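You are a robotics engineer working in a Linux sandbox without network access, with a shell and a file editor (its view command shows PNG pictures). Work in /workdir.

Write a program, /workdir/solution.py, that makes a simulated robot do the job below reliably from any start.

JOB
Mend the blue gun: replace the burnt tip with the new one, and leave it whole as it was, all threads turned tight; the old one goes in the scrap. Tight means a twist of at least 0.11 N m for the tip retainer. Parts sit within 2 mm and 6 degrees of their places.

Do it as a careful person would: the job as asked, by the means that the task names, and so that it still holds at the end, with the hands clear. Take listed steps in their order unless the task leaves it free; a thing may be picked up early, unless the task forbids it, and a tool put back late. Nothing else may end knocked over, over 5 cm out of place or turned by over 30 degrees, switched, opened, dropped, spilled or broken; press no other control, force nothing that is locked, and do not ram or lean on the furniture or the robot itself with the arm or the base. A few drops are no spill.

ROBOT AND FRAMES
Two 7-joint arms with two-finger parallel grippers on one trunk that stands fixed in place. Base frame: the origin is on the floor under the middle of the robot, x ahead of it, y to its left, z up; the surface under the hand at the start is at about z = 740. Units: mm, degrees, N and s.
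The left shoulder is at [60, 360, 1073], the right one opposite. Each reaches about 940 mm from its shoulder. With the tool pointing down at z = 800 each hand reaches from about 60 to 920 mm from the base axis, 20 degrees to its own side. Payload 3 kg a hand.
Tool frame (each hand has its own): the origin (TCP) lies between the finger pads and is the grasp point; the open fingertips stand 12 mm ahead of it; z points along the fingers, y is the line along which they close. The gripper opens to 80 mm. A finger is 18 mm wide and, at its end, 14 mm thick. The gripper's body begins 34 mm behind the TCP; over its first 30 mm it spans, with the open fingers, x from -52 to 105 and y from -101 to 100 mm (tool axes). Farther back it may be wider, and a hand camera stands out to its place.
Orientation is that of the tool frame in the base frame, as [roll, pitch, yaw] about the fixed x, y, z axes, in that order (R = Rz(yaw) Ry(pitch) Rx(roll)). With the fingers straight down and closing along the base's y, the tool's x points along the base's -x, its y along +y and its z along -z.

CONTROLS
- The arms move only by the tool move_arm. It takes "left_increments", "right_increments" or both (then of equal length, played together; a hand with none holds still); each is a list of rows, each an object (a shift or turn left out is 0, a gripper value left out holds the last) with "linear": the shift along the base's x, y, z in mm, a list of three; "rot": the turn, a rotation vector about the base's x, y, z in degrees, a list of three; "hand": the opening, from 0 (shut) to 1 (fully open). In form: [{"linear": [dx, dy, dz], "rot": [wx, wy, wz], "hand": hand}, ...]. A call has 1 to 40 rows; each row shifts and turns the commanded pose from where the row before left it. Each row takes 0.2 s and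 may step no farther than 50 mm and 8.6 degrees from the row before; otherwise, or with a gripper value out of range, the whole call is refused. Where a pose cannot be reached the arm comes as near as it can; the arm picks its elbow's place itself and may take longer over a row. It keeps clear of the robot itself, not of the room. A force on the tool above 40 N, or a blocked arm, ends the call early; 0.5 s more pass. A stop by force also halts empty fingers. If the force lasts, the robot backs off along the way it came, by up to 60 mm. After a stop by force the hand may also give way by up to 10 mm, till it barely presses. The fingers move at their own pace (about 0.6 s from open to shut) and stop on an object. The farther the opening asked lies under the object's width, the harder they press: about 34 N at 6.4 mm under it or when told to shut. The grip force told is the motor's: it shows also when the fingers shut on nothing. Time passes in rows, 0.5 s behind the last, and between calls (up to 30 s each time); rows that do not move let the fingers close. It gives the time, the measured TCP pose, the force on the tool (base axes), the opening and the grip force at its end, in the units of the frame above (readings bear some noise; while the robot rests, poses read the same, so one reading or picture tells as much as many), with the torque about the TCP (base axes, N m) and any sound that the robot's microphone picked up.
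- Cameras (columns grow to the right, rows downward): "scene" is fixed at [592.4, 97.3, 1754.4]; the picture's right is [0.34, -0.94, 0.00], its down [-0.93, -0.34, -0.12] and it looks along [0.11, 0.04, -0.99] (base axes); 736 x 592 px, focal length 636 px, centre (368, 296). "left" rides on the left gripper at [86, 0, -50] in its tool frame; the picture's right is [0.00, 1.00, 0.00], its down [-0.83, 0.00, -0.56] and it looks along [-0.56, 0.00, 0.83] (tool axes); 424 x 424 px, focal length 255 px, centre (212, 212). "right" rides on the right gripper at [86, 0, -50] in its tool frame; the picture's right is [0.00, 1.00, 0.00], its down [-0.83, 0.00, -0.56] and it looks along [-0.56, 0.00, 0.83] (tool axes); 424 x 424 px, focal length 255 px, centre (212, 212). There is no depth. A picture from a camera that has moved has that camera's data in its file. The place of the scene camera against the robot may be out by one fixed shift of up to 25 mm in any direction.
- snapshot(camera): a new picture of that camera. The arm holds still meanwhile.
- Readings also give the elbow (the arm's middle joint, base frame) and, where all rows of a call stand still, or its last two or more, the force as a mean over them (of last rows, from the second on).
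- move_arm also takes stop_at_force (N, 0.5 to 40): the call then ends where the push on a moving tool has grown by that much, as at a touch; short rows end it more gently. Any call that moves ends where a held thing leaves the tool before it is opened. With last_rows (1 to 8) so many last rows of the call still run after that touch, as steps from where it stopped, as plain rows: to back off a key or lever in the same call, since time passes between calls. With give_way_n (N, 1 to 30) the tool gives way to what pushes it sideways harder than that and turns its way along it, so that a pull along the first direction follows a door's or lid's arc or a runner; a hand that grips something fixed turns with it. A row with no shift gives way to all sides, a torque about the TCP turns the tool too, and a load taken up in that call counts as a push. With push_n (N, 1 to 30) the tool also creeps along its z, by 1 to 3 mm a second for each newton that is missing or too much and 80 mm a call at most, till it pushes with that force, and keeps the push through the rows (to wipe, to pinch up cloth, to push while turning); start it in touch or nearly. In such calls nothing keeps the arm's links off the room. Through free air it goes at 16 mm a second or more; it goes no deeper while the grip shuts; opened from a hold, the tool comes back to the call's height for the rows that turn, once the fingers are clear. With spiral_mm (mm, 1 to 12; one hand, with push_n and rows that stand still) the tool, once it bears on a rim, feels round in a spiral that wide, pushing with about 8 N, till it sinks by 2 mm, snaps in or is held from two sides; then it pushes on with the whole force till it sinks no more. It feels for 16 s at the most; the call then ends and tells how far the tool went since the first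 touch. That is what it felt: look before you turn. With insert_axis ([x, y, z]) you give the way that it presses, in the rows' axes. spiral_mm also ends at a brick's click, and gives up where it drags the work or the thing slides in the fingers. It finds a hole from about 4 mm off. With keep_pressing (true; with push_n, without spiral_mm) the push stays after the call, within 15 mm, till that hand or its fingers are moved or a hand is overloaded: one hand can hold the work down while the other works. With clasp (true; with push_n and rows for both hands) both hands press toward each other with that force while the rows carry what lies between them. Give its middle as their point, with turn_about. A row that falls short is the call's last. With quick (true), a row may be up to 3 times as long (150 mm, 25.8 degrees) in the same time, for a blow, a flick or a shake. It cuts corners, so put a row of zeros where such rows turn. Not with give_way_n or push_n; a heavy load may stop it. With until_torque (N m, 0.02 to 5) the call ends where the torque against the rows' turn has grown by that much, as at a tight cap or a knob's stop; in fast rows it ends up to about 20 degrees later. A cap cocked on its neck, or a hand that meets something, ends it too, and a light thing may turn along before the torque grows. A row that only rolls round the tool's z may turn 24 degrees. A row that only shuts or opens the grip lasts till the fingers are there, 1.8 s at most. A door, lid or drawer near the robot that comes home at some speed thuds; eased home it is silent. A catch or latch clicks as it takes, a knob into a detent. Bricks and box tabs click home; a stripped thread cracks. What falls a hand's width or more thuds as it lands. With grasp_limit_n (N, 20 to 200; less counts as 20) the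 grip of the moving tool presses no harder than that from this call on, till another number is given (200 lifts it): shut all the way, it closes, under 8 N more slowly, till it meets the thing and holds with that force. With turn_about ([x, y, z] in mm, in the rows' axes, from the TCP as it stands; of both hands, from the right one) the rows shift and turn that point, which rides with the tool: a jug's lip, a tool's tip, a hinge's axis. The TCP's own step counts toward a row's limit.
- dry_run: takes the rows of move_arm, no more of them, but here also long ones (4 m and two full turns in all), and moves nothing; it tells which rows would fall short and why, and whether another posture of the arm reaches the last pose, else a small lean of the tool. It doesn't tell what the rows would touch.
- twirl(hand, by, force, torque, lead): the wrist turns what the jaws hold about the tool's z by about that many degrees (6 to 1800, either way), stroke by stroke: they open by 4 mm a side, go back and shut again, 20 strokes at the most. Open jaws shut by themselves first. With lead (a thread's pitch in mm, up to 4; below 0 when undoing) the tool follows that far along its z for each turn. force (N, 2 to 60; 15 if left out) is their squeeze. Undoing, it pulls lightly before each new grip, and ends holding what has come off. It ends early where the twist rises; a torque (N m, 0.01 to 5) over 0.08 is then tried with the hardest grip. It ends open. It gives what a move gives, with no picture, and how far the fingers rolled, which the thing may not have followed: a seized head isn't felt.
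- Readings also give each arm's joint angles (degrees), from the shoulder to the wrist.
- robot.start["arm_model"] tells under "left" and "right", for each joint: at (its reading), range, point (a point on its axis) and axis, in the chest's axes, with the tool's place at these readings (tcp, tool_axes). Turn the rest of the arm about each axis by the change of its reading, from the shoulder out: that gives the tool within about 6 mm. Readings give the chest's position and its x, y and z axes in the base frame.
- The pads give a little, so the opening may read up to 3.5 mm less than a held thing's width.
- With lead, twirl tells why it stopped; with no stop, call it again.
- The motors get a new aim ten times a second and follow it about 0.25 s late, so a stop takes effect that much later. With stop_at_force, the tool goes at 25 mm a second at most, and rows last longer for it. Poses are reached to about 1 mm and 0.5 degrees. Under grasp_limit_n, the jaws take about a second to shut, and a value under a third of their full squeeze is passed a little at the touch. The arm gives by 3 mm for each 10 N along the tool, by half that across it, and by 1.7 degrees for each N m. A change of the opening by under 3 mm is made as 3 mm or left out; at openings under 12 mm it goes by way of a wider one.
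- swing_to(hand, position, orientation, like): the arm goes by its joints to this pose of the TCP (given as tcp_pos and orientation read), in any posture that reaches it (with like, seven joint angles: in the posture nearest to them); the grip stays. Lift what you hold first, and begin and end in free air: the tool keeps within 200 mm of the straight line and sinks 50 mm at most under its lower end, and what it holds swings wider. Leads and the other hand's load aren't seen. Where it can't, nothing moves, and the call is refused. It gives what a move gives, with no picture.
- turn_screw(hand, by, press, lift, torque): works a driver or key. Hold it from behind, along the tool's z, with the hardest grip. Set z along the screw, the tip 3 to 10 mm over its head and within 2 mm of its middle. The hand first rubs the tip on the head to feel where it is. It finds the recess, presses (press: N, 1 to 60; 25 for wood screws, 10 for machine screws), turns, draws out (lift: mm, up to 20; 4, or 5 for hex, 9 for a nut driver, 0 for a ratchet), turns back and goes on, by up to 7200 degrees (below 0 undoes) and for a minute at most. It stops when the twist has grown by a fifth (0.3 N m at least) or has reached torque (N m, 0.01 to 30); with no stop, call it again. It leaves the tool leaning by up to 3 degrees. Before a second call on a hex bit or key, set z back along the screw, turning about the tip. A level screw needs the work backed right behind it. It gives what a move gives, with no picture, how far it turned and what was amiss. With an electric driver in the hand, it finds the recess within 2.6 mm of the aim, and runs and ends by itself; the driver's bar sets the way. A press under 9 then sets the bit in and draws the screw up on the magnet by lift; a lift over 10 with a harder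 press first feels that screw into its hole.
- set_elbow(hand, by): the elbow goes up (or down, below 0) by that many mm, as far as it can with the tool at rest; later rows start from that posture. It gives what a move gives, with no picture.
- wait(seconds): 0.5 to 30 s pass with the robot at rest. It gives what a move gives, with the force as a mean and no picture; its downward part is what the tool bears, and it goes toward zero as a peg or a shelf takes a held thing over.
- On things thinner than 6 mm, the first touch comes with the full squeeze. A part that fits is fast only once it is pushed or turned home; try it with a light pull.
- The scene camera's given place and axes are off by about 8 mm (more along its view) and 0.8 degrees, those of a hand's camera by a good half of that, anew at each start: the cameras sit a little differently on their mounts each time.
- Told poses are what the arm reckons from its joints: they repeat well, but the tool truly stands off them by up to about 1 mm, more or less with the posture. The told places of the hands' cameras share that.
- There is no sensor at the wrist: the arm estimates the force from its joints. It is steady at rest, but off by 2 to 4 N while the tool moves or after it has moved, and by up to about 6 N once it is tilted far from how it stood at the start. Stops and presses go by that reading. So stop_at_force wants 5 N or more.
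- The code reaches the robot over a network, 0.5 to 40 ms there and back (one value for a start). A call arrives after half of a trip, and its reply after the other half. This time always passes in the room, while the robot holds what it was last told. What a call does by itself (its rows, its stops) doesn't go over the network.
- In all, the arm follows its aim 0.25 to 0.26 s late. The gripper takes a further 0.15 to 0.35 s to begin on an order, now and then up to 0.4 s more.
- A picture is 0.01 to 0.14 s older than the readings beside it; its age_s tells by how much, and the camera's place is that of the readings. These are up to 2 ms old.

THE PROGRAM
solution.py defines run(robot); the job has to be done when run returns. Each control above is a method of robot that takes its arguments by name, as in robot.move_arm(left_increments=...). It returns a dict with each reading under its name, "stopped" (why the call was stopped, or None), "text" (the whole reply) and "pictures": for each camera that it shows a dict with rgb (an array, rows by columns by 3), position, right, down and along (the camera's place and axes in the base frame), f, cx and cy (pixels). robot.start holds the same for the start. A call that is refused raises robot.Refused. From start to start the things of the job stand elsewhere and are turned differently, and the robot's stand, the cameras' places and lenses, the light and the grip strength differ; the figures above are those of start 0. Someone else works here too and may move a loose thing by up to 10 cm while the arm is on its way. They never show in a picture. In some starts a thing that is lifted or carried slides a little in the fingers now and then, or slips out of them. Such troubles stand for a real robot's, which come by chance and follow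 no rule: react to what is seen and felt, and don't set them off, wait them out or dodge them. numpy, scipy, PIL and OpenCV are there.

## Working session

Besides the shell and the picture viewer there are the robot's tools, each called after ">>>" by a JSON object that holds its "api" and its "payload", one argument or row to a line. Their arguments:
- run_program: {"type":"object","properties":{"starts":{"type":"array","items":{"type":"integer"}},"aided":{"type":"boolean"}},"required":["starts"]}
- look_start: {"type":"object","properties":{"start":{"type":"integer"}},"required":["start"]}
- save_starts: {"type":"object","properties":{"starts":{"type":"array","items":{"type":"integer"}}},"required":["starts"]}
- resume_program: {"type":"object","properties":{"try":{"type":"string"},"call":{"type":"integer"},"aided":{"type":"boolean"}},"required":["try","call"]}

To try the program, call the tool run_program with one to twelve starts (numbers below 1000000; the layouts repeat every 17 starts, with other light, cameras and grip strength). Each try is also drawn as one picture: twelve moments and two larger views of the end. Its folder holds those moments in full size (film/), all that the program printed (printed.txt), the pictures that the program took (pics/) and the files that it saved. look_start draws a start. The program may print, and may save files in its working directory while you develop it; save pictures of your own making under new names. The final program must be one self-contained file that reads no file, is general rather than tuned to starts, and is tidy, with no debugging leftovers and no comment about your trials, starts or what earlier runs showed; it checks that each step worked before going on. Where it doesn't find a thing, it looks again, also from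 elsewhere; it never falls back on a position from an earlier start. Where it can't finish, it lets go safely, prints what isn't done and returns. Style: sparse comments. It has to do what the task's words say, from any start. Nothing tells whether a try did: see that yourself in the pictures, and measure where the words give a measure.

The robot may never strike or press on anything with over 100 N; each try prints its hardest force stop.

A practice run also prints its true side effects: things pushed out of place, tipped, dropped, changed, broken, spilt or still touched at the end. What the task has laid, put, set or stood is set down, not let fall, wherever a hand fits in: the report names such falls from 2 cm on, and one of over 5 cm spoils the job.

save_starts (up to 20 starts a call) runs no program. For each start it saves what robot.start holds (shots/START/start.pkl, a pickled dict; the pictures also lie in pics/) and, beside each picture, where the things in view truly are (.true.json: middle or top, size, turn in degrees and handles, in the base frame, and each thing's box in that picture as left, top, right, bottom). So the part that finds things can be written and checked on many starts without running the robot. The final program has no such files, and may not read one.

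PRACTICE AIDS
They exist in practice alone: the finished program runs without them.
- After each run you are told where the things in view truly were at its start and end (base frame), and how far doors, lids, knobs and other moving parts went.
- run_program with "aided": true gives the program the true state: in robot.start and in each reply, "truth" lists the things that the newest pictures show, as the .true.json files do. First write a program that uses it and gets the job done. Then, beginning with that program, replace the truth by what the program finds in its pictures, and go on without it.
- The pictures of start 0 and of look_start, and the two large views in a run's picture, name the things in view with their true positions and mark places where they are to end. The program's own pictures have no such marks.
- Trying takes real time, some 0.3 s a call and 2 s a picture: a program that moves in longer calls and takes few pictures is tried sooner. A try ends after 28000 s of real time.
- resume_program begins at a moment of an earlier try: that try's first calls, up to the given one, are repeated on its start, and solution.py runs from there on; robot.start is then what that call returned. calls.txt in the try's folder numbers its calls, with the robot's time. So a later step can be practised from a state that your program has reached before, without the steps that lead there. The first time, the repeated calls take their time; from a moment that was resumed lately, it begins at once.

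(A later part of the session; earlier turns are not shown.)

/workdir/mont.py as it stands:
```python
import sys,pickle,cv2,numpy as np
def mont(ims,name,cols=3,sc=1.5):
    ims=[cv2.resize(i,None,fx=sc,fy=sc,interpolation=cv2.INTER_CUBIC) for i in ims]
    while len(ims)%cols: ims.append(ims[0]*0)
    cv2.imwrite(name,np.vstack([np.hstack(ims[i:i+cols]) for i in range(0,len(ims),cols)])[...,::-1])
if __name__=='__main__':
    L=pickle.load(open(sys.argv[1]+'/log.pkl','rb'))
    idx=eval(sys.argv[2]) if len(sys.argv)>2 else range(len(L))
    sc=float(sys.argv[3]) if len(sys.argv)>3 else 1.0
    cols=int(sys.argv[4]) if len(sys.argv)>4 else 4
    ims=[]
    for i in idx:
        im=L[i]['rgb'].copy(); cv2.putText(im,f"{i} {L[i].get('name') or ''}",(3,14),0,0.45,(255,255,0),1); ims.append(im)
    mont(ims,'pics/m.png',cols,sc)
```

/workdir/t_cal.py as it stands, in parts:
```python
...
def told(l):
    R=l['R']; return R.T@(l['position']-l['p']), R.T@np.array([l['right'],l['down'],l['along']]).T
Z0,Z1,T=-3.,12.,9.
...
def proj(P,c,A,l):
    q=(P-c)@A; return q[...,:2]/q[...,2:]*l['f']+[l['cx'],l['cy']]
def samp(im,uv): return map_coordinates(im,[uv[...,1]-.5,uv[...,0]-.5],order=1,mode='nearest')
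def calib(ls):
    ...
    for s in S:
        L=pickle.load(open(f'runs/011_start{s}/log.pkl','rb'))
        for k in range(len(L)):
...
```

View /workdir/pics/m.png

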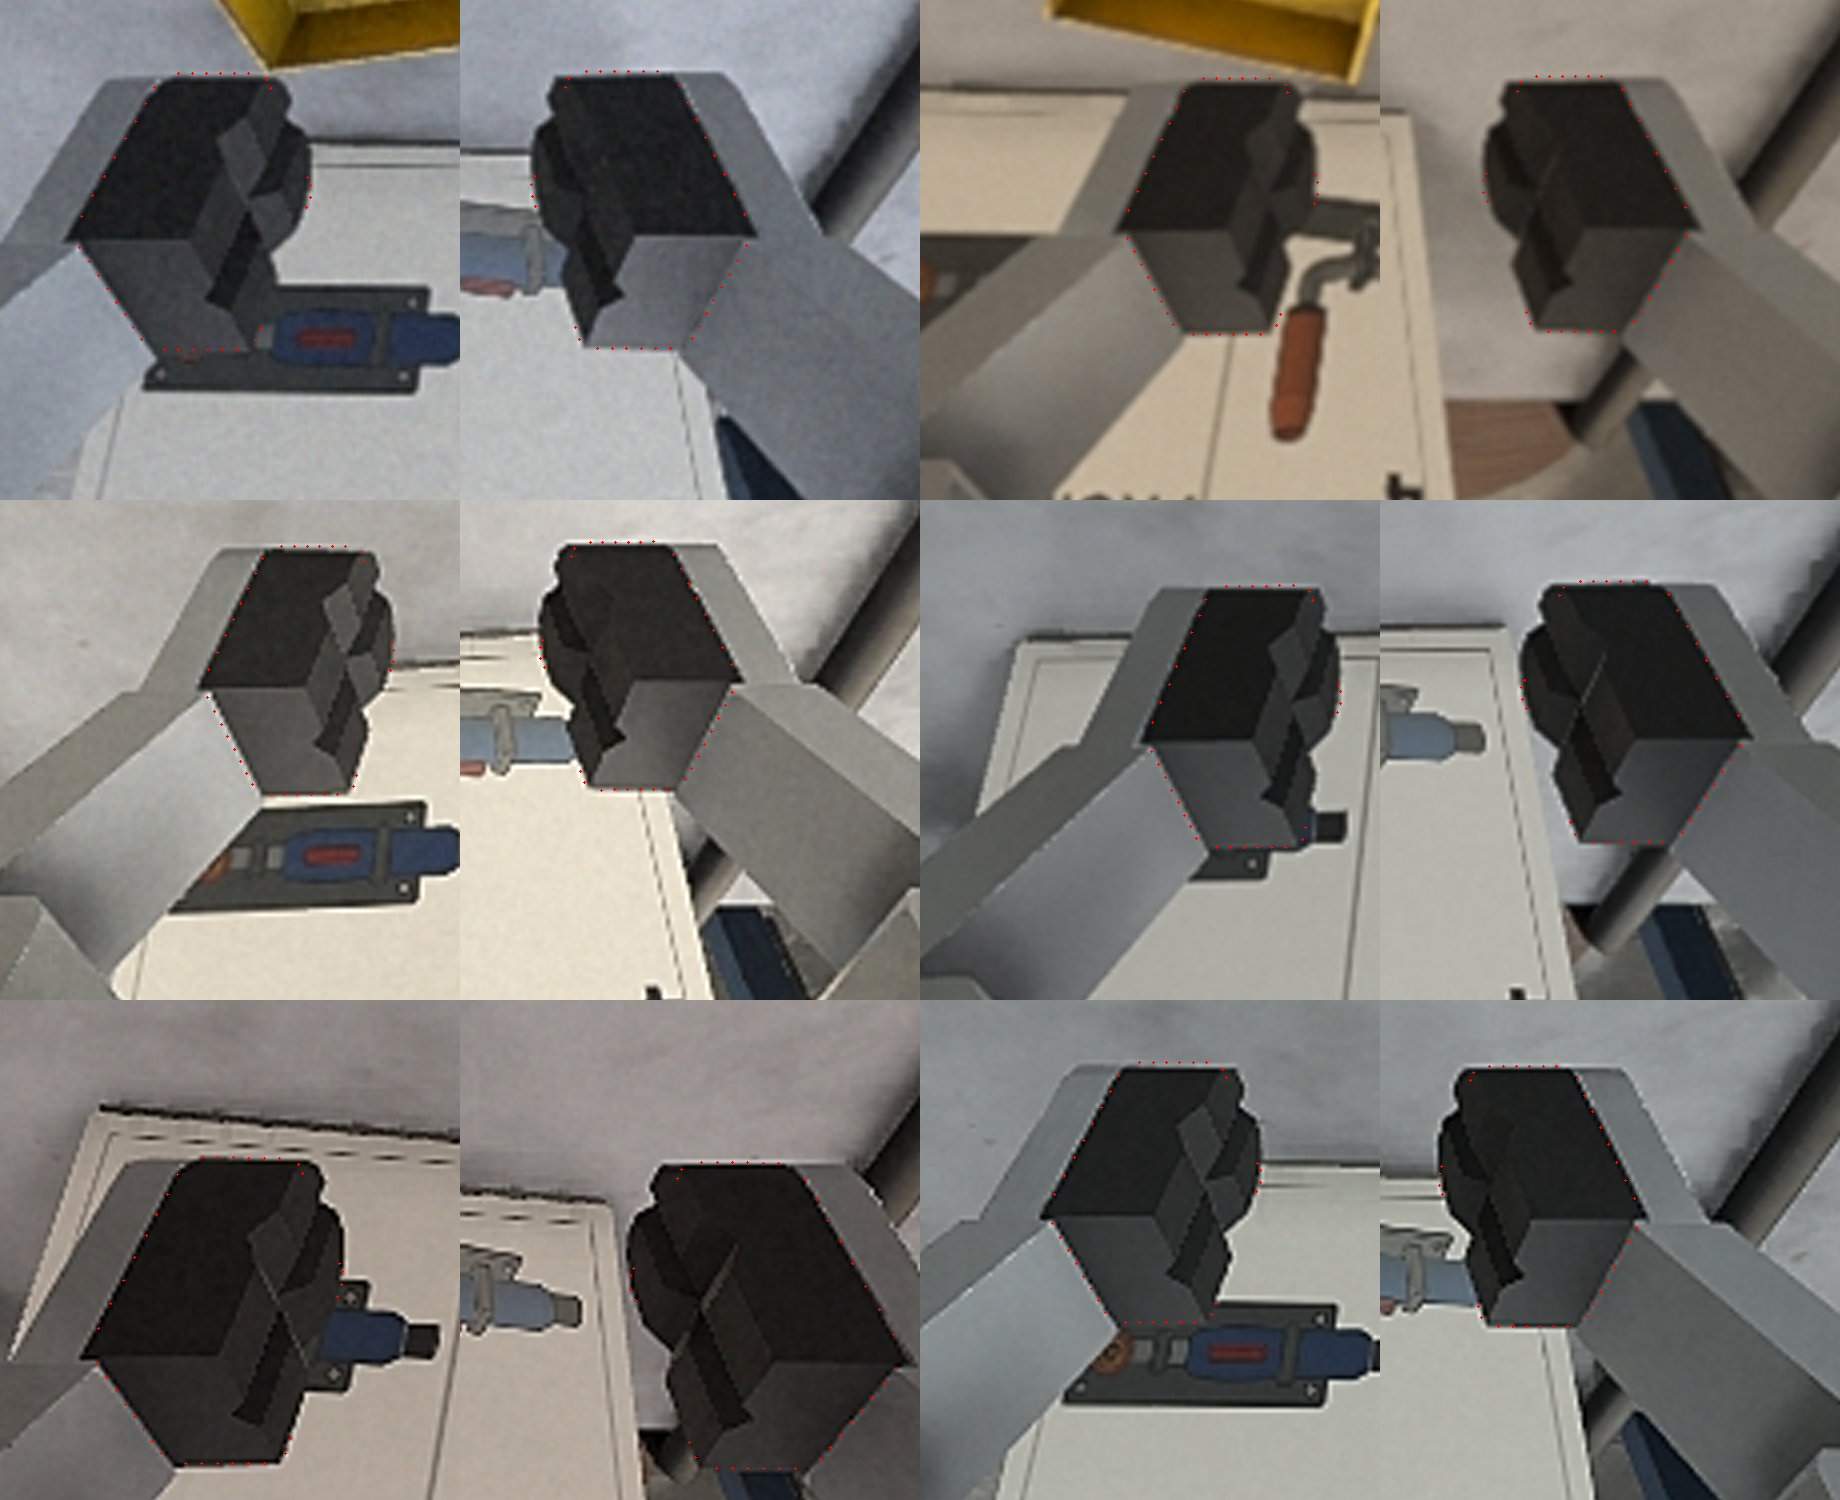

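```bash
cd /workdir && cat > t_cal2.py <<'E'
import pickle,cv2,numpy as np,itertools,sys
from t_cal import *
import t_cal
def edges(w,g):
    Z0,T1,T2,T3,X,H,Z0f,T0=g; h=w/2+H
    E=[((X,h,12),(X,h+T0,12),np.linspace(.2,.8,6)),
       ((X,h+T0,12),(X,h+T1,Z0),np.linspace(.2,.85,8)),
       ((X,h+T1,Z0),(X,h,Z0),np.linspace(.2,.85,6)),
       ((X,h+T2,Z0),(-X,h+T3,Z0f),np.linspace(.15,.85,8)),
       ((-X,h+T3,Z0f),(-X,h,Z0f),np.linspace(.2,.8,6)),
       ((-X,h,Z0f),(-X,h,12),np.array([.08,.16,.24,.8,.88]))]
    P=[];Q=[];I=[]
    for s in (1,-1):
        for i,(a,b,t) in enumerate(E):
            a,b=np.array(a)*[1,s,1],np.array(b)*[1,s,1]
            P.append(a+t[:,None]*(b-a)); Q.append(P[-1]+0.1*s*(b-a)); I+= [i]*len(t)
    return np.vstack(P),np.vstack(Q),np.array(I)
groups=[]
for s in S:
    L=pickle.load(open(f'runs/011_start{s}/log.pkl','rb'))
    X=[calib([l])[0] for l in L]
    for k0 in (0,1):
        idx=[k for k in range(len(L)) if np.linalg.norm(X[k][:3]-X[k0][:3])<2]
        ls=[L[k] for k in idx]
        groups.append((ls,X[k0],[cv2.GaussianBlur(l['rgb'].astype(np.float32).mean(2),(0,0),0.8) for l in ls]))
g=np.array([-3,9,9,9,9,0,-3,9.])
xs=np.array([q[1] for q in groups])
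def outline(l,l0,x,g):
    c0,A0=told(l0); c,A=c0+A0@x[:3],A0@Rot.from_rotvec(x[3:],degrees=True).as_matrix()
    P,Q,I=edges(l['w'] if l['w']<79 else 80,g); u=proj(P,c,A,l); t=proj(Q,c,A,l)-u
    return u,np.c_[t[:,1],-t[:,0]]/np.linalg.norm(t,axis=1)[:,None],I
for it in range(6):
    Js=[];rs=[];Is=[]
    N=len(groups); H=np.zeros((8+6*N,)*2); b=np.zeros(8+6*N); allr=[]
    for gi,(ls,_,ims) in enumerate(groups):
        for l,im in zip(ls,ims):
            u,n,I=outline(l,ls[0],xs[gi],g)
            d=np.arange(-2.5,2.51,.1); q=u[:,None]+d[None,:,None]*n[:,None]
            gr=samp(im,q+n[:,None]*.7)-samp(im,q-n[:,None]*.7)
            j=gr.argmax(1); ok=(gr.max(1)>4)&(j>0)&(j<len(d)-1)
            r=-d[j]; J=np.zeros((len(r),len(b)))
            for k in range(8): J[:,k]=((outline(l,ls[0],xs[gi],g+np.eye(8)[k]*.01)[0]-u)*n).sum(1)/.01
            for k in range(6): J[:,8+6*gi+k]=((outline(l,ls[0],xs[gi]+np.eye(6)[k]*.01,g)[0]-u)*n).sum(1)/.01
            w=ok/(1+(r/.5)**2)
            H+=J.T@(J*w[:,None]); b+=J.T@(w*r); allr.append(np.where(ok,r,np.nan))
        for k in range(3,6): H[8+6*gi+k,8+6*gi+k]+=1/.45**2; b[8+6*gi+k]+=xs[gi,k]/.45**2
    st=-np.linalg.solve(H+1e-6*np.eye(len(b)),b); g=g+st[:8]; xs=xs+st[8:].reshape(-1,6)
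    A=np.array(allr); print(g.round(2),np.nanmedian(abs(A)).round(3),[np.nanmean(A[:,I==i]).round(2) for i in range(6)],[np.nanstd(A[:,I==i]).round(2) for i in range(6)])
print(xs.round(2)); print(xs.mean(0),xs.std(0))
E
python3 t_cal2.py
```

```text
[-3.04  9.41  8.65  8.45  8.69 -0.05 -3.17  9.26] 0.6 [np.float64(0.79), np.float64(-0.65), np.float64(-0.89), np.float64(0.74), np.float64(-0.33), np.float64(0.41)] [np.float64(0.43), np.float64(0.35), np.float64(0.38), np.float64(0.46), np.float64(0.36), np.float64(0.46)]
[-3.01  9.51  8.63  8.34  8.55 -0.14 -3.25  9.37] 0.2 [np.float64(0.22), np.float64(-0.13), np.float64(-0.1), np.float64(0.15), np.float64(-0.1), np.float64(0.1)] [np.float64(0.42), np.float64(0.24), np.float64(0.24), np.float64(0.32), np.float64(0.37), np.float64(0.41)]
[-2.98  9.55  8.64  8.31  8.5  -0.19 -3.27  9.4 ] 0.2 [np.float64(0.07), np.float64(-0.03), np.float64(-0.01), np.float64(0.04), np.float64(-0.05), np.float64(0.02)] [np.float64(0.42), np.float64(0.23), np.float64(0.21), np.float64(0.29), np.float64(0.39), np.float64(0.42)]
[-2.97  9.57  8.65  8.3   8.47 -0.21 -3.28  9.42] 0.2 [np.float64(0.02), np.float64(-0.01), np.float64(0.01), np.float64(0.01), np.float64(-0.03), np.float64(-0.0)] [np.float64(0.43), np.float64(0.22), np.float64(0.19), np.float64(0.27), np.float64(0.39), np.float64(0.42)]
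[-2.96  9.57  8.65  8.29  8.46 -0.22 -3.28  9.43] 0.2 [np.float64(-0.01), np.float64(0.0), np.float64(0.01), np.float64(-0.0), np.float64(-0.03), np.float64(-0.01)] [np.float64(0.42), np.float64(0.22), np.float64(0.19), np.float64(0.27), np.float64(0.4), np.float64(0.43)]
[-2.95  9.57  8.65  8.29  8.46 -0.23 -3.27  9.43] 0.2 [np.float64(-0.02), np.float64(0.0), np.float64(0.02), np.float64(-0.0), np.float64(-0.03), np.float64(-0.01)] [np.float64(0.43), np.float64(0.22), np.float64(0.19), np.float64(0.27), np.float64(0.4), np.float64(0.43)]
[[ 2.840e+00 -7.200e-01  3.590e+00  1.700e-01  1.500e-01  1.800e-01]
 [ 4.320e+00 -4.000e-02  6.030e+00  1.900e-01  1.800e-01  1.500e-01]
 [-3.390e+00 -4.490e+00 -3.150e+00 -2.000e-01  2.200e-01  9.000e-02]
 [-2.910e+00 -4.700e+00 -8.460e+00 -7.000e-02  1.500e-01  3.800e-01]
 [ 3.000e-02 -5.110e+00  1.040e+00  3.000e-02  3.000e-02 -2.900e-01]
 [-1.670e+00 -6.400e-01 -6.080e+00  5.900e-01  4.000e-02  3.200e-01]
 [-2.100e-01 -7.800e-01  2.150e+00  1.300e-01  4.000e-02  3.400e-01]
 [-5.530e+00 -4.520e+00 -5.100e-01 -2.400e-01 -1.500e-01  2.600e-01]
 [-3.380e+00 -6.010e+00  1.167e+01 -1.000e-01 -5.000e-02 -2.300e-01]
 [-4.100e-01 -3.400e+00 -7.550e+00  1.000e-02 -1.000e-02 -0.000e+00]
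 [-4.710e+00 -2.890e+00  4.370e+00  1.300e-01 -3.200e-01 -5.100e-01]
 [ 2.510e+00 -2.050e+00 -1.130e+00  1.000e-02 -1.700e-01 -4.000e-02]
 [ 6.900e-01 -5.010e+00  4.200e+00  1.100e-01  4.000e-02  6.000e-02]
 [ 1.000e+00 -3.870e+00  8.730e+00 -6.000e-02 -2.600e-01 -2.500e-01]
 [-1.550e+00 -2.290e+00  6.210e+00 -1.000e-02  3.200e-01 -2.200e-01]
 [-5.620e+00 -1.560e+00 -2.020e+00 -1.900e-01 -6.000e-02  3.200e-01]
 [-7.300e-01  4.300e+00  3.690e+00  2.100e-01  2.300e-01  6.000e-02]
 [ 9.700e-01 -5.450e+00 -9.500e-01 -1.400e-01 -9.000e-02  1.000e-01]
 [ 8.100e-01 -5.250e+00 -7.050e+00  0.000e+00  0.000e+00 -6.000e-02]
 [ 3.820e+00  1.380e+00 -4.170e+00  5.000e-01  3.100e-01  3.000e-02]
 [-2.180e+00  8.100e-01 -2.000e-01 -3.400e-01  2.000e-02 -7.000e-02]
 [ 4.600e-01 -5.000e-02 -4.920e+00 -5.000e-02  7.000e-02 -1.900e-01]
 [ 3.960e+00  1.330e+00 -1.700e-01  1.000e-01 -2.100e-01 -3.000e-01]
 [-2.840e+00 -6.000e+00  5.060e+00  1.100e-01  5.000e-02 -1.800e-01]]
[-0.57159114 -2.37476372  0.43305571  0.03771217  0.02098766 -0.00299752] [2.83767425 2.73119399 5.20594898 0.20720414 0.16480668 0.23140997]
```

```bash
cd /workdir && cat e4.py && cut -c1-330 runs/008_start0/printed.txt | head -90
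```

```text
def truth(robot,name):
    for c in ('left','scene'):
        for t in robot.snapshot(camera=c)['truth']:
            if t['name']==name: return t
def run(robot):
    L=Arm(robot,'left')
    G=np.array([730,90,0.])
    Z=np.array([0,0,1.])
    L.go(G+Z*915,pose(0),step=8,rest=2); L.show('up'); L.snap('up')
    print(truth(robot,'tip retainer'),truth(robot,'burnt tip'))
    P=np.array([810,200,0.])
    L.go(P+Z*915); L.go(P+Z*770,pose(0)); L.show('low'); L.snap('low')
    L.go(P+Z*750,step=2,stop_at_force=6); L.show('set')
    L.grip(50); L.show('open'); L.snap('open')
    L.go(P+Z*800); L.snap('left'); L.go(P+Z*930)
    print(truth(robot,'tip retainer'))
    L.go(G+Z*930,pose(0),hand=0.4); L.snap('bare')
    L.go(G+Z*900+[-30,0,0],pose(0,35)); L.show('side');L.snap('side')
    L.go(G+Z*930,pose(0),hand=0.4)
    L.go(G+Z*880,pose(0),step=15,rest=2); L.show('down'); L.snap('down')
    L.grip(0); L.show('grip'); L.snap('grip')
    for i in range(5):
        L.rows([{'linear':[0,0,1.5]}]*2); L.show('pull')
    L.go(G+Z*920,pose(0),step=15,rest=2); L.show('up'); L.snap('up')
    print(truth(robot,'burnt tip'))
    L.go(G+Z*880+[-10,40,0],pose(0),step=15,rest=2);  L.snap('seat')
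    L.go(G+Z*880+[50,40,0],pose(0),step=15,rest=2);  L.snap('seat')
    L.go(G+Z*930+[50,40,0],pose(0),step=15,rest=2)
    L.go(G+Z*930,pose(0),step=15,rest=2)
    S=np.array([871,-23,0.])
    for tilt in (0,15,30,45):
      for yaw in (0,-25,-180,-205):
        R=Rz(-25)@Ry(-tilt)@Rz(yaw+25)@DOWN
        d=S+Z*780-L.p; w=Rot.from_matrix(R@L.R.T).as_rotvec(degrees=True)
        if yaw<=-180: 
            rows=[{'rot':[0,0,yaw]},{'linear':list(d),'rot':list(Rot.from_matrix(R@(Rz(yaw)@L.R).T).as_rotvec(degrees=True))}]
        else: rows=[{'linear':list(d),'rot':list(w)}]
        r=robot.dry_run(left_increments=rows)
        print(tilt,yaw,{k:v for k,v in r.items() if k!='truth'})
turned t 215.7 p [730.4  90.3 951.3] o [-180.0, -0.2, -24.7] f [-0.8  0.8  0.8] tq [-0.21  0.03  0.09] w 9.0 g 33.3 J7 -168.3
over t 217.5 p [829.6 -13.9 939.5] o [-179.6, -44.8, -25.7] f [-2.   0.7  3.3] tq [0.08 0.14 0.19] w 9.0 g 34.4 J7 -145.7
over t 219.5 p [850.1 -12.9 807.6] o [179.8, -45.4, -24.7] f [-0.9  0.   3.9] tq [0.05 0.24 0.24] w 9.0 g 34.2 J7 -146.4
in t 222.9 p [845.   -7.5 799. ] o [-179.6, -45.3, -25.1] f [-1.2 -0.7  3.1] tq [0.2  0.2  0.06] w 9.0 g 34.0 J7 -143.6
     ['the left wrist leant on something, up to 48 N', 'hardest press of base, trunk or arm so far: 48 N', 'stops so far: 1', 'stopped in row 9 (left hand): the arm was blocked (hand on something outside); the commanded pose is now the measured one']
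{'name': 'burnt tip', 'centre': [867.0, 2.0, 750.0], 'size': [13.0, 13.0, 43.0], 'yaw': 23.0, 'tilt': 94, 'foot_top_z': [739.0, 761.0]}
overtip t 237.9 p [643.4 131.1 808.6] o [-179.7, -0.1, -179.7] f [0.4 0.3 1.7] tq [-0.29  0.02  0.13] w 31.9 g 0.0 J7 24.3
     ['hardest press of base, trunk or arm so far: 48 N', 'stops so far: 1']
attip t 239.5 p [645.6 131.3 778.5] o [178.2, 0.3, 179.9] f [-1.   0.3 15.5] tq [ 0.72 -0.15  0.38] w 31.9 g 0.0 J7 26.2
     ['hardest press of base, trunk or arm so far: 48 N', 'stops so far: 1']
grip t 241.1 p [645.4 130.1 779. ] o [178.5, 0.2, 179.8] f [ 1.3 -1.9 12.6] tq [0.77 0.09 0.22] w 8.8 g 33.9 J7 25.8
     ['hardest press of base, trunk or arm so far: 48 N', 'stops so far: 1']
{'name': 'new tip', 'centre': [730.0, 90.0, 913.0], 'size': [13.0, 13.0, 43.0], 'yaw': -109.0, 'tilt': 0, 'foot_top_z': [892.0, 935.0]}
over t 246.1 p [730.1  89.8 893.8] o [-179.8, 0.3, -179.8] f [1.7 0.8 2.7] tq [-0.19  0.12  0.18] w 8.8 g 34.4 J7 24.3
     ['hardest press of base, trunk or arm so far: 48 N', 'stops so far: 1']
in t 249.0 p [730.2  90.  886.5] o [-180.0, -0.2, 179.9] f [1.  1.3 3. ] tq [-0.29  0.15  0.16] w 8.8 g 33.9 J7 24.0
     ['hardest press of base, trunk or arm so far: 48 N', 'stops so far: 1', "stopped in row 11 (left hand): the force on the tool changed by as much as was asked; the commanded pose now lies on the row's line, as far along as the tool got"]
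{'name': 'new tip', 'centre': [729.0, 90.0, 870.0], 'size': [13.0, 13.0, 43.0], 'yaw': -109.0, 'tilt': 1, 'foot_top_z': [848.0, 891.0]}
{'name': 'new tip', 'centre': [730.0, 90.0, 869.0], 'size': [13.0, 13.0, 43.0], 'yaw': -109.0, 'tilt': 0, 'foot_top_z': [848.0, 891.0]}
grip t 260.6 p [811.2 200.5 761.4] o [-179.2, 0.3, 89.7] f [-1.   3.4 10.7] tq [-0.33  0.68 -0.02] w 20.5 g 34.4 J7 -71.8
     ['hardest press of base, trunk or arm so far: 48 N', 'stops so far: 1']
over t 266.4 p [730.2  89.3 912.9] o [-179.6, -0.3, -179.8] f [-0.6  0.1  0.9] tq [-0.07 -0.05  0.25] w 20.5 g 33.9 J7 23.5
     ['hardest press of base, trunk or arm so far: 48 N', 'stops so far: 1']
{'name': 'tip retainer', 'centre': [731.0, 90.0, 901.0], 'size': [22.0, 22.0, 19.0], 'yaw': 165.0, 'tilt': 1, 'foot_top_z': [891.0, 911.0]}
on t 271.1 p [730.1  89.2 877.3] o [-179.8, 0.1, -179.8] f [-1.1  0.5  1.5] tq [-0.16 -0.07  0.17] w 20.5 g 34.2 J7 23.8
     ['hardest press of base, trunk or arm so far: 48 N', 'stops so far: 1', "stopped in row 19 (left hand): the force on the tool changed by as much as was asked; the commanded pose now lies on the row's line, as far along as the tool got"]
on t 273.2 p [729.9  89.6 871.2] o [179.8, -0.1, -179.8] f [-0.8  0.6  2.6] tq [-0.25 -0.16  0.23] w 20.5 g 33.0 J7 24.1
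     ['hardest press of base, trunk or arm so far: 48 N', 'stops so far: 1', "stopped in row 8 (left hand): the force on the tool changed by as much as was asked; the commanded pose now lies on the row's line, as far along as the tool got"]
{'name': 'tip retainer', 'centre': [730.0, 90.0, 859.0], 'size': [22.0, 22.0, 19.0], 'yaw': 165.0, 'tilt': 0, 'foot_top_z': [850.0, 869.0]}
```

```bash
cd /workdir && cat e6.py && cut -c1-400 runs/010_start0/printed.txt | head -90; ls runs/010_start0; python3 - <<'E'
import pickle
d=pickle.load(open('shots/0/start.pkl','rb'))
print(d.keys()); print(d['arm_model'])
E
```

```text
def truth(robot,name):
    for c in ('left','scene','right'):
        for t in robot.snapshot(camera=c)['truth']:
            if t['name']==name: return t['centre'],t['yaw'],t['tilt'],t['foot_top_z']
def run(robot):
    L=Arm(robot,'left')
    G=np.array([730,90,0.])
    Z=np.array([0,0,1.])
    L.go(G+Z*930,pose(0),hand=0.7); L.go(G+Z*930,pose(0),rest=2)
    L.go(G+Z*866,pose(0),step=15,rest=2); L.grip(0); L.show('grip')
    L.rows([{'linear':[0,0,2]}]*10); L.show('pull')
    L.go(G+Z*960,pose(0),step=15)
    P=np.array([620,300,0.])
    L.go(P+Z*960); L.go(P+Z*800,pose(0)); L.go(P+Z*780,step=2,stop_at_force=6); L.grip(60); L.go(P+Z*930)
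    L.go(G+Z*930,pose(0),hand=0.45); L.go(G+Z*861,pose(0),step=15,rest=2)
    for i in range(3):
        r=L.take(robot.twirl(hand='left',by=-1200,force=34,lead=-1.0,torque=0.5)); L.show('undo'); print(truth(robot,'tip retainer'))
        if r['stopped']: break
    L.go(G+Z*912,pose(0),step=8,rest=2); L.show('off')
    L.go(G+Z*875,pose(0),step=4,rest=2); L.show('on')
    L.go(G+Z*858,pose(0),step=1,stop_at_force=6); L.show('on'); L.snap('on'); print(truth(robot,'tip retainer'))
    for i in range(8):
        r=L.take(robot.twirl(hand='left',by=360,force=15,lead=1.0,torque=0.06)); L.show('twirl'); L.snap('tw')
        print(truth(robot,'tip retainer'))
        if r['stopped']: break
    for tq in (0.08,0.11,0.15,0.2,0.25,0.3,0.4,0.5,0.7):
        r=L.take(robot.twirl(hand='left',by=120,force=34,lead=1.0,torque=tq)); L.show(f'twirl {tq}')
        print(truth(robot,'tip retainer'))
    L.grip(60); L.go(G+Z*930,pose(0)); L.go(P+Z*930,pose(0)); L.go(P+Z*830,pose(0));  L.go(P+Z*788,pose(0),step=10,rest=2); L.grip(0); L.show('grip')
    L.go(P+Z*960); L.go(G+Z*960,pose(0)); L.go(G+Z*945,pose(0),rest=2); L.show('over')
    L.go(G+Z*860,pose(0),step=3,stop_at_force=6); L.show('on'); print(truth(robot,'gas nozzle'))
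    for i in range(10):
        L.rows([{'linear':[0,0,-1.5]}]); L.show('push')
        if L.f[2]>27: break
    print(truth(robot,'gas nozzle'))
    L.grip(60); L.go(G+Z*930,pose(0)); print(truth(robot,'gas nozzle'))
grip t 7.4 p [730.2  89.7 866.5] o [180.0, 0.0, 179.9] f [-0.7 -1.2  3. ] tq [-0.25 -0.17  0.1 ] w 31.9 g 33.7 J7 25.0
pull t 10.1 p [730.2  90.3 886.5] o [180.0, 0.0, 180.0] f [ 0.1  0.5 -0.3] tq [-0.23 -0.05  0.03] w 31.9 g 33.9 J7 24.9
     ['heard: pop']
undo t 98.6 p [729.7  89.6 863.8] o [179.9, 0.8, -89.3] f [-0.6  0.6 -0.1] tq [-0.16 -0.11  0.21] w 33.0 g 0.0 J7 106.8
     ['fingers rolled: -990.0', 'strokes: 7']
([730.0, 90.0, 859.0], 180.0, 0, [849.0, 868.0])
undo t 115.4 p [729.7  89.  868.8] o [179.7, 0.8, -89.3] f [-0.3  0.5 -0.9] tq [-0.25 -0.04  0.07] w 20.9 g 33.5 J7 106.8
     ['fingers rolled: -180.0', 'strokes: 2', 'stopped: it has come off its thread and is still held']
([730.0, 90.0, 864.0], 0.0, 1, [855.0, 874.0])
off t 118.8 p [729.9  90.  912.3] o [179.9, 0.1, -179.9] f [ 0.3  1.4 -1.2] tq [-0.26 -0.05  0.14] w 20.9 g 34.5 J7 23.0
on t 121.7 p [729.8  90.2 875. ] o [179.9, 0.1, -179.9] f [0.2 0.3 2.2] tq [-0.12  0.05 -0.01] w 20.9 g 34.1 J7 23.1
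on t 124.9 p [729.5  89.7 863.9] o [-179.9, -0.4, 179.6] f [0.1 0.7 2.4] tq [-0.29  0.11  0.04] w 20.9 g 33.7 J7 22.5
     ["stopped in row 13 (left hand): the force on the tool changed by as much as was asked; the commanded pose now lies on the row's line, as far along as the tool got"]
([730.0, 90.0, 859.0], -91.0, 0, [850.0, 869.0])
twirl t 148.3 p [730.   89.5 863.5] o [179.8, 0.3, -0.3] f [-0.1  1.5  1.1] tq [-0.31 -0.11  0.13] w 34.1 g 0.0 J7 -143.3
     ['fingers rolled: 360.0', 'strokes: 3']
([730.0, 90.0, 858.0], -90.0, 0, [849.0, 868.0])
twirl t 179.8 p [729.5  89.6 862.6] o [179.8, 0.7, -0.4] f [-1.3  1.   1.6] tq [-0.16 -0.14  0.29] w 34.1 g 0.0 J7 -144.1
     ['fingers rolled: 360.0', 'strokes: 3']
([730.0, 90.0, 857.0], -90.0, 0, [848.0, 867.0])
twirl t 219.3 p [729.9  89.4 861.6] o [-179.3, 0.4, 71.5] f [-0.5  0.   1.4] tq [-0.03 -0.11  0.25] w 33.7 g 0.2 J7 -78.0
     ['fingers rolled: 327.0', 'strokes: 4', 'stopped: the twist at the wrist rose to the torque asked for']
([730.0, 90.0, 856.0], -65.0, 0, [847.0, 866.0])
twirl 0.08 t 231.0 p [730.   89.5 861.4] o [-179.4, 0.6, 64.7] f [0.1 0.3 0.5] tq [-0.16 -0.11  0.16] w 32.6 g 0.0 J7 -84.4
     ['fingers rolled: 2.0', 'strokes: 2', 'stopped: the twist at the wrist rose to the torque asked for']
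([730.0, 90.0, 856.0], -73.0, 0, [847.0, 866.0])
twirl 0.11 t 242.6 p [730.   89.6 861.3] o [-179.7, 0.7, 58.0] f [0.1 0.  0.8] tq [-0.02  0.    0.24] w 32.6 g 0.0 J7 -90.5
     ['fingers rolled: 1.0', 'strokes: 2', 'stopped: the twist at the wrist rose to the torque asked for']
([730.0, 90.0, 856.0], -79.0, 0, [847.0, 866.0])
twirl 0.15 t 254.4 p [730.1  89.7 861.3] o [-179.8, 0.7, 53.5] f [-1.   0.5  1.3] tq [-0.29 -0.05  0.21] w 32.6 g 0.0 J7 -94.6
     ['fingers rolled: 1.0', 'strokes: 2', 'stopped: the twist at the wrist rose to the torque asked for']
([730.0, 90.0, 856.0], -83.0, 0, [847.0, 866.0])
twirl 0.2 t 266.2 p [730.3  89.8 861.3] o [-179.8, 0.6, 44.4] f [-0.1  0.8 -0.2] tq [-0.3   0.06  0.17] w 32.6 g 0.0 J7 -102.9
     ['fingers rolled: 2.0', 'strokes: 2', 'stopped: the twist at the wrist rose to the torque asked for']
([730.0, 90.0, 856.0], -91.0, 0, [847.0, 866.0])
twirl 0.25 t 277.7 p [730.   89.6 861.4] o [-179.9, 0.6, 41.8] f [0.5 0.7 0.1] tq [ 0.04 -0.03  0.47] w 32.6 g 0.0 J7 -105.2
     ['fingers rolled: 2.0', 'strokes: 2', 'stopped: the twist at the wrist rose to the torque asked for']
([730.0, 90.0, 856.0], -92.0, 0, [847.0, 866.0])
twirl 0.3 t 289.2 p [730.2  89.7 861.4] o [-179.9, 0.5, 40.6] f [-1.4  0.9  1. ] tq [-0.05 -0.12  0.08] w 32.6 g 0.1 J7 -106.3
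     ['fingers rolled: 1.0', 'strokes: 2', 'stopped: the twist at the wrist rose to the torque asked for']
([730.0, 90.0, 856.0], -92.0, 0, [847.0, 866.0])
twirl 0.4 t 306.8 p [730.2  89.8 861.9] o [-179.7, 0.3, 40.9] f [0.4 0.7 1.7] tq [-0.26 -0.13  0.16] w 32.6 g 0.1 J7 -106.1
     ['fingers rolled: 120.0', 'strokes: 3']
([730.0, 90.0, 856.0], -92.0, 0, [847.0, 866.0])
twirl 0.5 t 324.5 p [730.2  89.7 861.4] o [-179.7, 0.1, 41.4] f [0.4 1.2 0.9] tq [-0.15  0.18  0.22] w 32.6 g 0.0 J7 -105.5
     ['fingers rolled: 120.0', 'strokes: 3']
([730.0, 90.0, 856.0], -92.0, 0, [847.0, 866.0])
twirl 0.7 t 342.5 p [729.4  89.  862. ] o [-179.8, 0.4, 41.5] f [ 0.4 -0.2  0. ] tq [-0.17  0.01  0.25] w 32.6 g 0.1 J7 -105.6
     ['fingers rolled: 120.0', 'strokes: 3']
([730.0, 90.0, 856.0], -92.0, 0, [847.0, 866.0])
grip t 354.9 p [619.5 300.3 786.9] o [179.6, -0.1, -179.8] f [-0.2  0.2  1.8] tq [-0.09  0.01  0.08] w 31.9 g 34.3 J7 4.8
over t 359.5 p [730.3  89.8 944.7] o [180.0, 0.2, -179.8] f [ 0.4  1.3 -0.8] tq [-0.27  0.06  0.09] w 31.9 g 33.6 J7 22.7
on t 365.3 p [729.5  90.  875. ] o [-179.8, -0.3, -179.8] f [-0.6  0.4 -0.4] tq [-0.07 -0.13  0.21] w 31.9 g 33.6 J7 22.6
     ["stopped in row 26 (left hand): the force on the tool changed by as much as was asked; the commanded pose now lies on the row's line, as far along as the tool got"]
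([730.0, 90.0, 866.0], -90.0, 0, [828.0, 904.0])
push t 366.1 p [729.7  89.9 875. ] o [-179.8, -0.5, -179.8] f [-3.6  0.6  1.5] tq [-0.08  0.01  0.19] w 31.9 g 34.5 J7 22.6
push t 366.8 p [729.8  89.9 875. ] o [-179.8, -0.5, -179.8] f [-4.3  0.9  3.2] tq [-0.08  0.03  0.18] w 31.9 g 34.2 J7 22.5
push t 367.5 p [729.7  89.9 874.9] o [-179.8, -0.4, -179.8] f [-3.2  1.4  6.2] tq [-0.05  0.05  0.2 ] w 31.9 g 33.9 J7 22.6
push t 368.3 p [729.8  89.8 872.9] o [-179.8, -0.4, -179.8] f [-3.1  1.3  5.2] tq [0.03 0.04 0.16] w 31.9 g 33.9 J7 22.6
push t 369.0 p [729.8  89.7 871.2] o [-179.8, -0.6, -179.8] f [-4.5  1.4  5.8] tq [-0.1   0.1   0.06] w 31.9 g 33.8 J7 22.5
push t 369.8 p [729.7  89.7 870.8] o [-179.9, -0.4, -179.8] f [-3.7  1.6  7.3] tq [-0.03  0.08  0.04] w 31.9 g 34.1 J7 22.6
push t 370.5 p [729.9  89.6 870.4] o [-179.9, -0.6, -179.8] f [-6.   1.7  9.6] tq [-0.05  0.16  0.04] w 31.9 g 34.2 J7 22.5
push t 371.2 p [729.8  89.6 870.3] o [-179.9, -0.4, -179.8] f [-5.  2. 11.] tq [-0.04  0.12  0.05] w 31.9 g 34.9 J7 22.6
push t 372.0 p [729.8  89.6 869.9] o [-179.9, -0.4, -179.8] f [-5.3  2.4 12.5] tq [-0.01  0.09  0.1 ] w 31.9 g 34.1 J7 22.6
push t 372.7 p [729.9  89.7 869.4] o [-179.9, -0.4, -179.8] f [-5.6  2.6 14.3] tq [0.02 0.14 0.07] w 31.9 g 34.0 J7 22.6
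([730.0, 90.0, 861.0], -90.0, 1, [822.0, 899.0])
([730.0, 90.0, 861.0], -90.0, 1, [822.0, 899.0])
calls.txt
film
film.png
log.pkl
pics
printed.txt
solution.py
dict_keys(['stopped', 'text', 'clock', 'left_tcp_pos', 'left_orientation', 'left_wrist_force', 'left_torque', 'left_opening', 'left_gripper_force', 'left_joint angles', 'left_elbow', 'right_tcp_pos', 'right_orientation', 'right_wrist_force', 'right_torque', 'right_opening', 'right_gripper_force', 'right_joint angles', 'right_elbow', 'chest position', 'chest axes', 'pictures', 'arm_model'])
{'left': {'at': [0.48, -5.58, -0.33, 117.48, -0.03, 68.14, 0.14], 'range': [[-164.0, 164.0], [-99.0, 99.0], [-164.0, 164.0], [6.0, 174.0], [-164.0, 164.0], [-33.0, 179.0], [-209.0, 119.0]], 'point': [[60.0, 360.0, 0.0], [60.0, 360.0, 0.0], [29.3, 360.3, 314.5], [111.4, 360.0, 322.5], [498.4, 359.0, 255.9], [498.4, 359.0, 255.9], [586.4, 358.7, 148.8]], 'axis': [[0.0, 0.0, -1.0], [0.0084, 1.0, 0.0], [0.0973, -0.0008, -0.9953], [0.0026, 1.0, -0.0006], [-0.9279, 0.0026, 0.3729], [0.0028, 1.0, -0.0001], [0.0005, 0.0001, 1.0]], 'slides': [False, False, False, False, False, False, False], 'tcp': [586.3, 358.7, 48.8], 'tool_axes': [[-1.0, 0.0004, 0.0005], [0.0004, 1.0, -0.0001], [-0.0005, -0.0001, -1.0]]}, 'right': {'at': [15.87, -7.35, 5.8, 126.69, 0.83, 60.63, 21.21], 'range': [[-164.0, 164.0], [-99.0, 99.0], [-164.0, 164.0], [6.0, 174.0], [-164.0, 164.0], [-33.0, 179.0], [-209.0, 119.0]], 'point': [[60.0, -360.0, 0.0], [60.0, -360.0, 0.0], [21.1, -371.1, 313.4], [97.1, -340.8, 323.9], [446.4, -204.0, 207.4], [446.4, -204.0, 207.4], [528.4, -172.2, 100.4]], 'axis': [[0.0, 0.0, 1.0], [-0.2734, 0.9619, 0.0], [-0.1231, -0.035, 0.9918], [-0.3685, 0.9296, -0.0129], [0.8124, 0.3152, -0.4906], [-0.3618, 0.9322, -0.0002], [-0.0001, -0.0003, -1.0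]], 'slides': [False, False, False, False, False, False, False], 'tcp': [528.4, -172.2, 0.4], 'tool_axes': [[-1.0, 0.0, 0.0001], [0.0, 1.0, -0.0003], [-0.0001, -0.0003, -1.0]]}}
```

```bash
cd /workdir && python3 - <<'E'
import pickle,cv2,numpy as np
from mont import mont
ims=[]
for r in ['005','007','008','010']:
    L=pickle.load(open(f'runs/{r}_start0/log.pkl','rb'))
    for i,l in enumerate(L):
        print(r,i,l['name'],l['p'],l['w'])
        if r=='010' and i>0: continue
        im=l['rgb'].copy(); cv2.putText(im,f"{r} {i} {l['name']}",(3,14),0,0.45,(255,255,0),1); ims.append(im)
mont(ims[:36],f'pics/m.png',6,0.75)
E
```

```text
005 0 above [730.   90.7 930.3] 56.1
005 1 down [730.4  90.7 865.3] 56.1
005 2 grip [730.2  89.6 865.8] 31.9
005 3 pulled [730.4  90.4 890.1] 31.9
005 4 up [729.6  90.1 959.6] 31.9
005 5 low [640.4 230.2 800.8] 31.9
005 6 open [640.3 230.5 787.4] 60.1
005 7 left [639.5 229.5 929.1] 60.1
005 8 bare [730.2  90.  930.6] 80.1
005 9 bare [729.8  90.  905.7] 80.1
005 10 bare [700.   90.4 900.4] 80.1
005 11 down [730.1  89.9 867.1] 40.0
005 12 grip [730.1  89.7 867.2] 20.9
007 0 up [730.4  90.2 915.1] 20.7
007 1 low [809.6 200.2 770.8] 20.7
007 2 open [810.3 200.2 756.4] 49.5
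007 3 left [809.3 199.9 799.9] 49.5
007 4 bare [730.3  90.3 930.5] 31.7
007 5 side [699.8  88.9 900.1] 31.7
007 6 down [730.3  90.4 880.5] 31.7
007 7 grip [730.3  90.3 880.5] 9.0
007 8 up [730.1  90.2 920.2] 9.0
007 9 seat [720.6 129.5 880.4] 9.0
007 10 seat [779.9 130.3 879.7] 9.0
008 0 over [829.6 -13.9 939.5] 9.0
008 1 over [850.1 -12.9 807.6] 9.0
008 2 in [845.   -7.5 799. ] 9.0
008 3 open [845.3  -7.6 799.2] 25.1
008 4 after [849.8 -13.1 828.4] 25.1
008 5 overtip [643.4 131.1 808.6] 31.9
008 6 attip [645.6 131.3 778.5] 31.9
008 7 grip [645.4 130.1 779. ] 8.8
008 8 over [730.1  89.8 893.8] 8.8
008 9 in [730.2  90.  886.5] 8.8
008 10 ret [810.9 201.  789.9] 39.6
008 11 grip [811.2 200.5 761.4] 20.5
008 12 over [730.2  89.3 912.9] 20.5
008 13 on [729.9  89.6 871.2] 20.5
010 0 on [729.5  89.7 863.9] 20.9
010 1 tw [730.   89.5 863.5] 34.1
010 2 tw [729.5  89.6 862.6] 34.1
010 3 tw [729.9  89.4 861.6] 33.7
```

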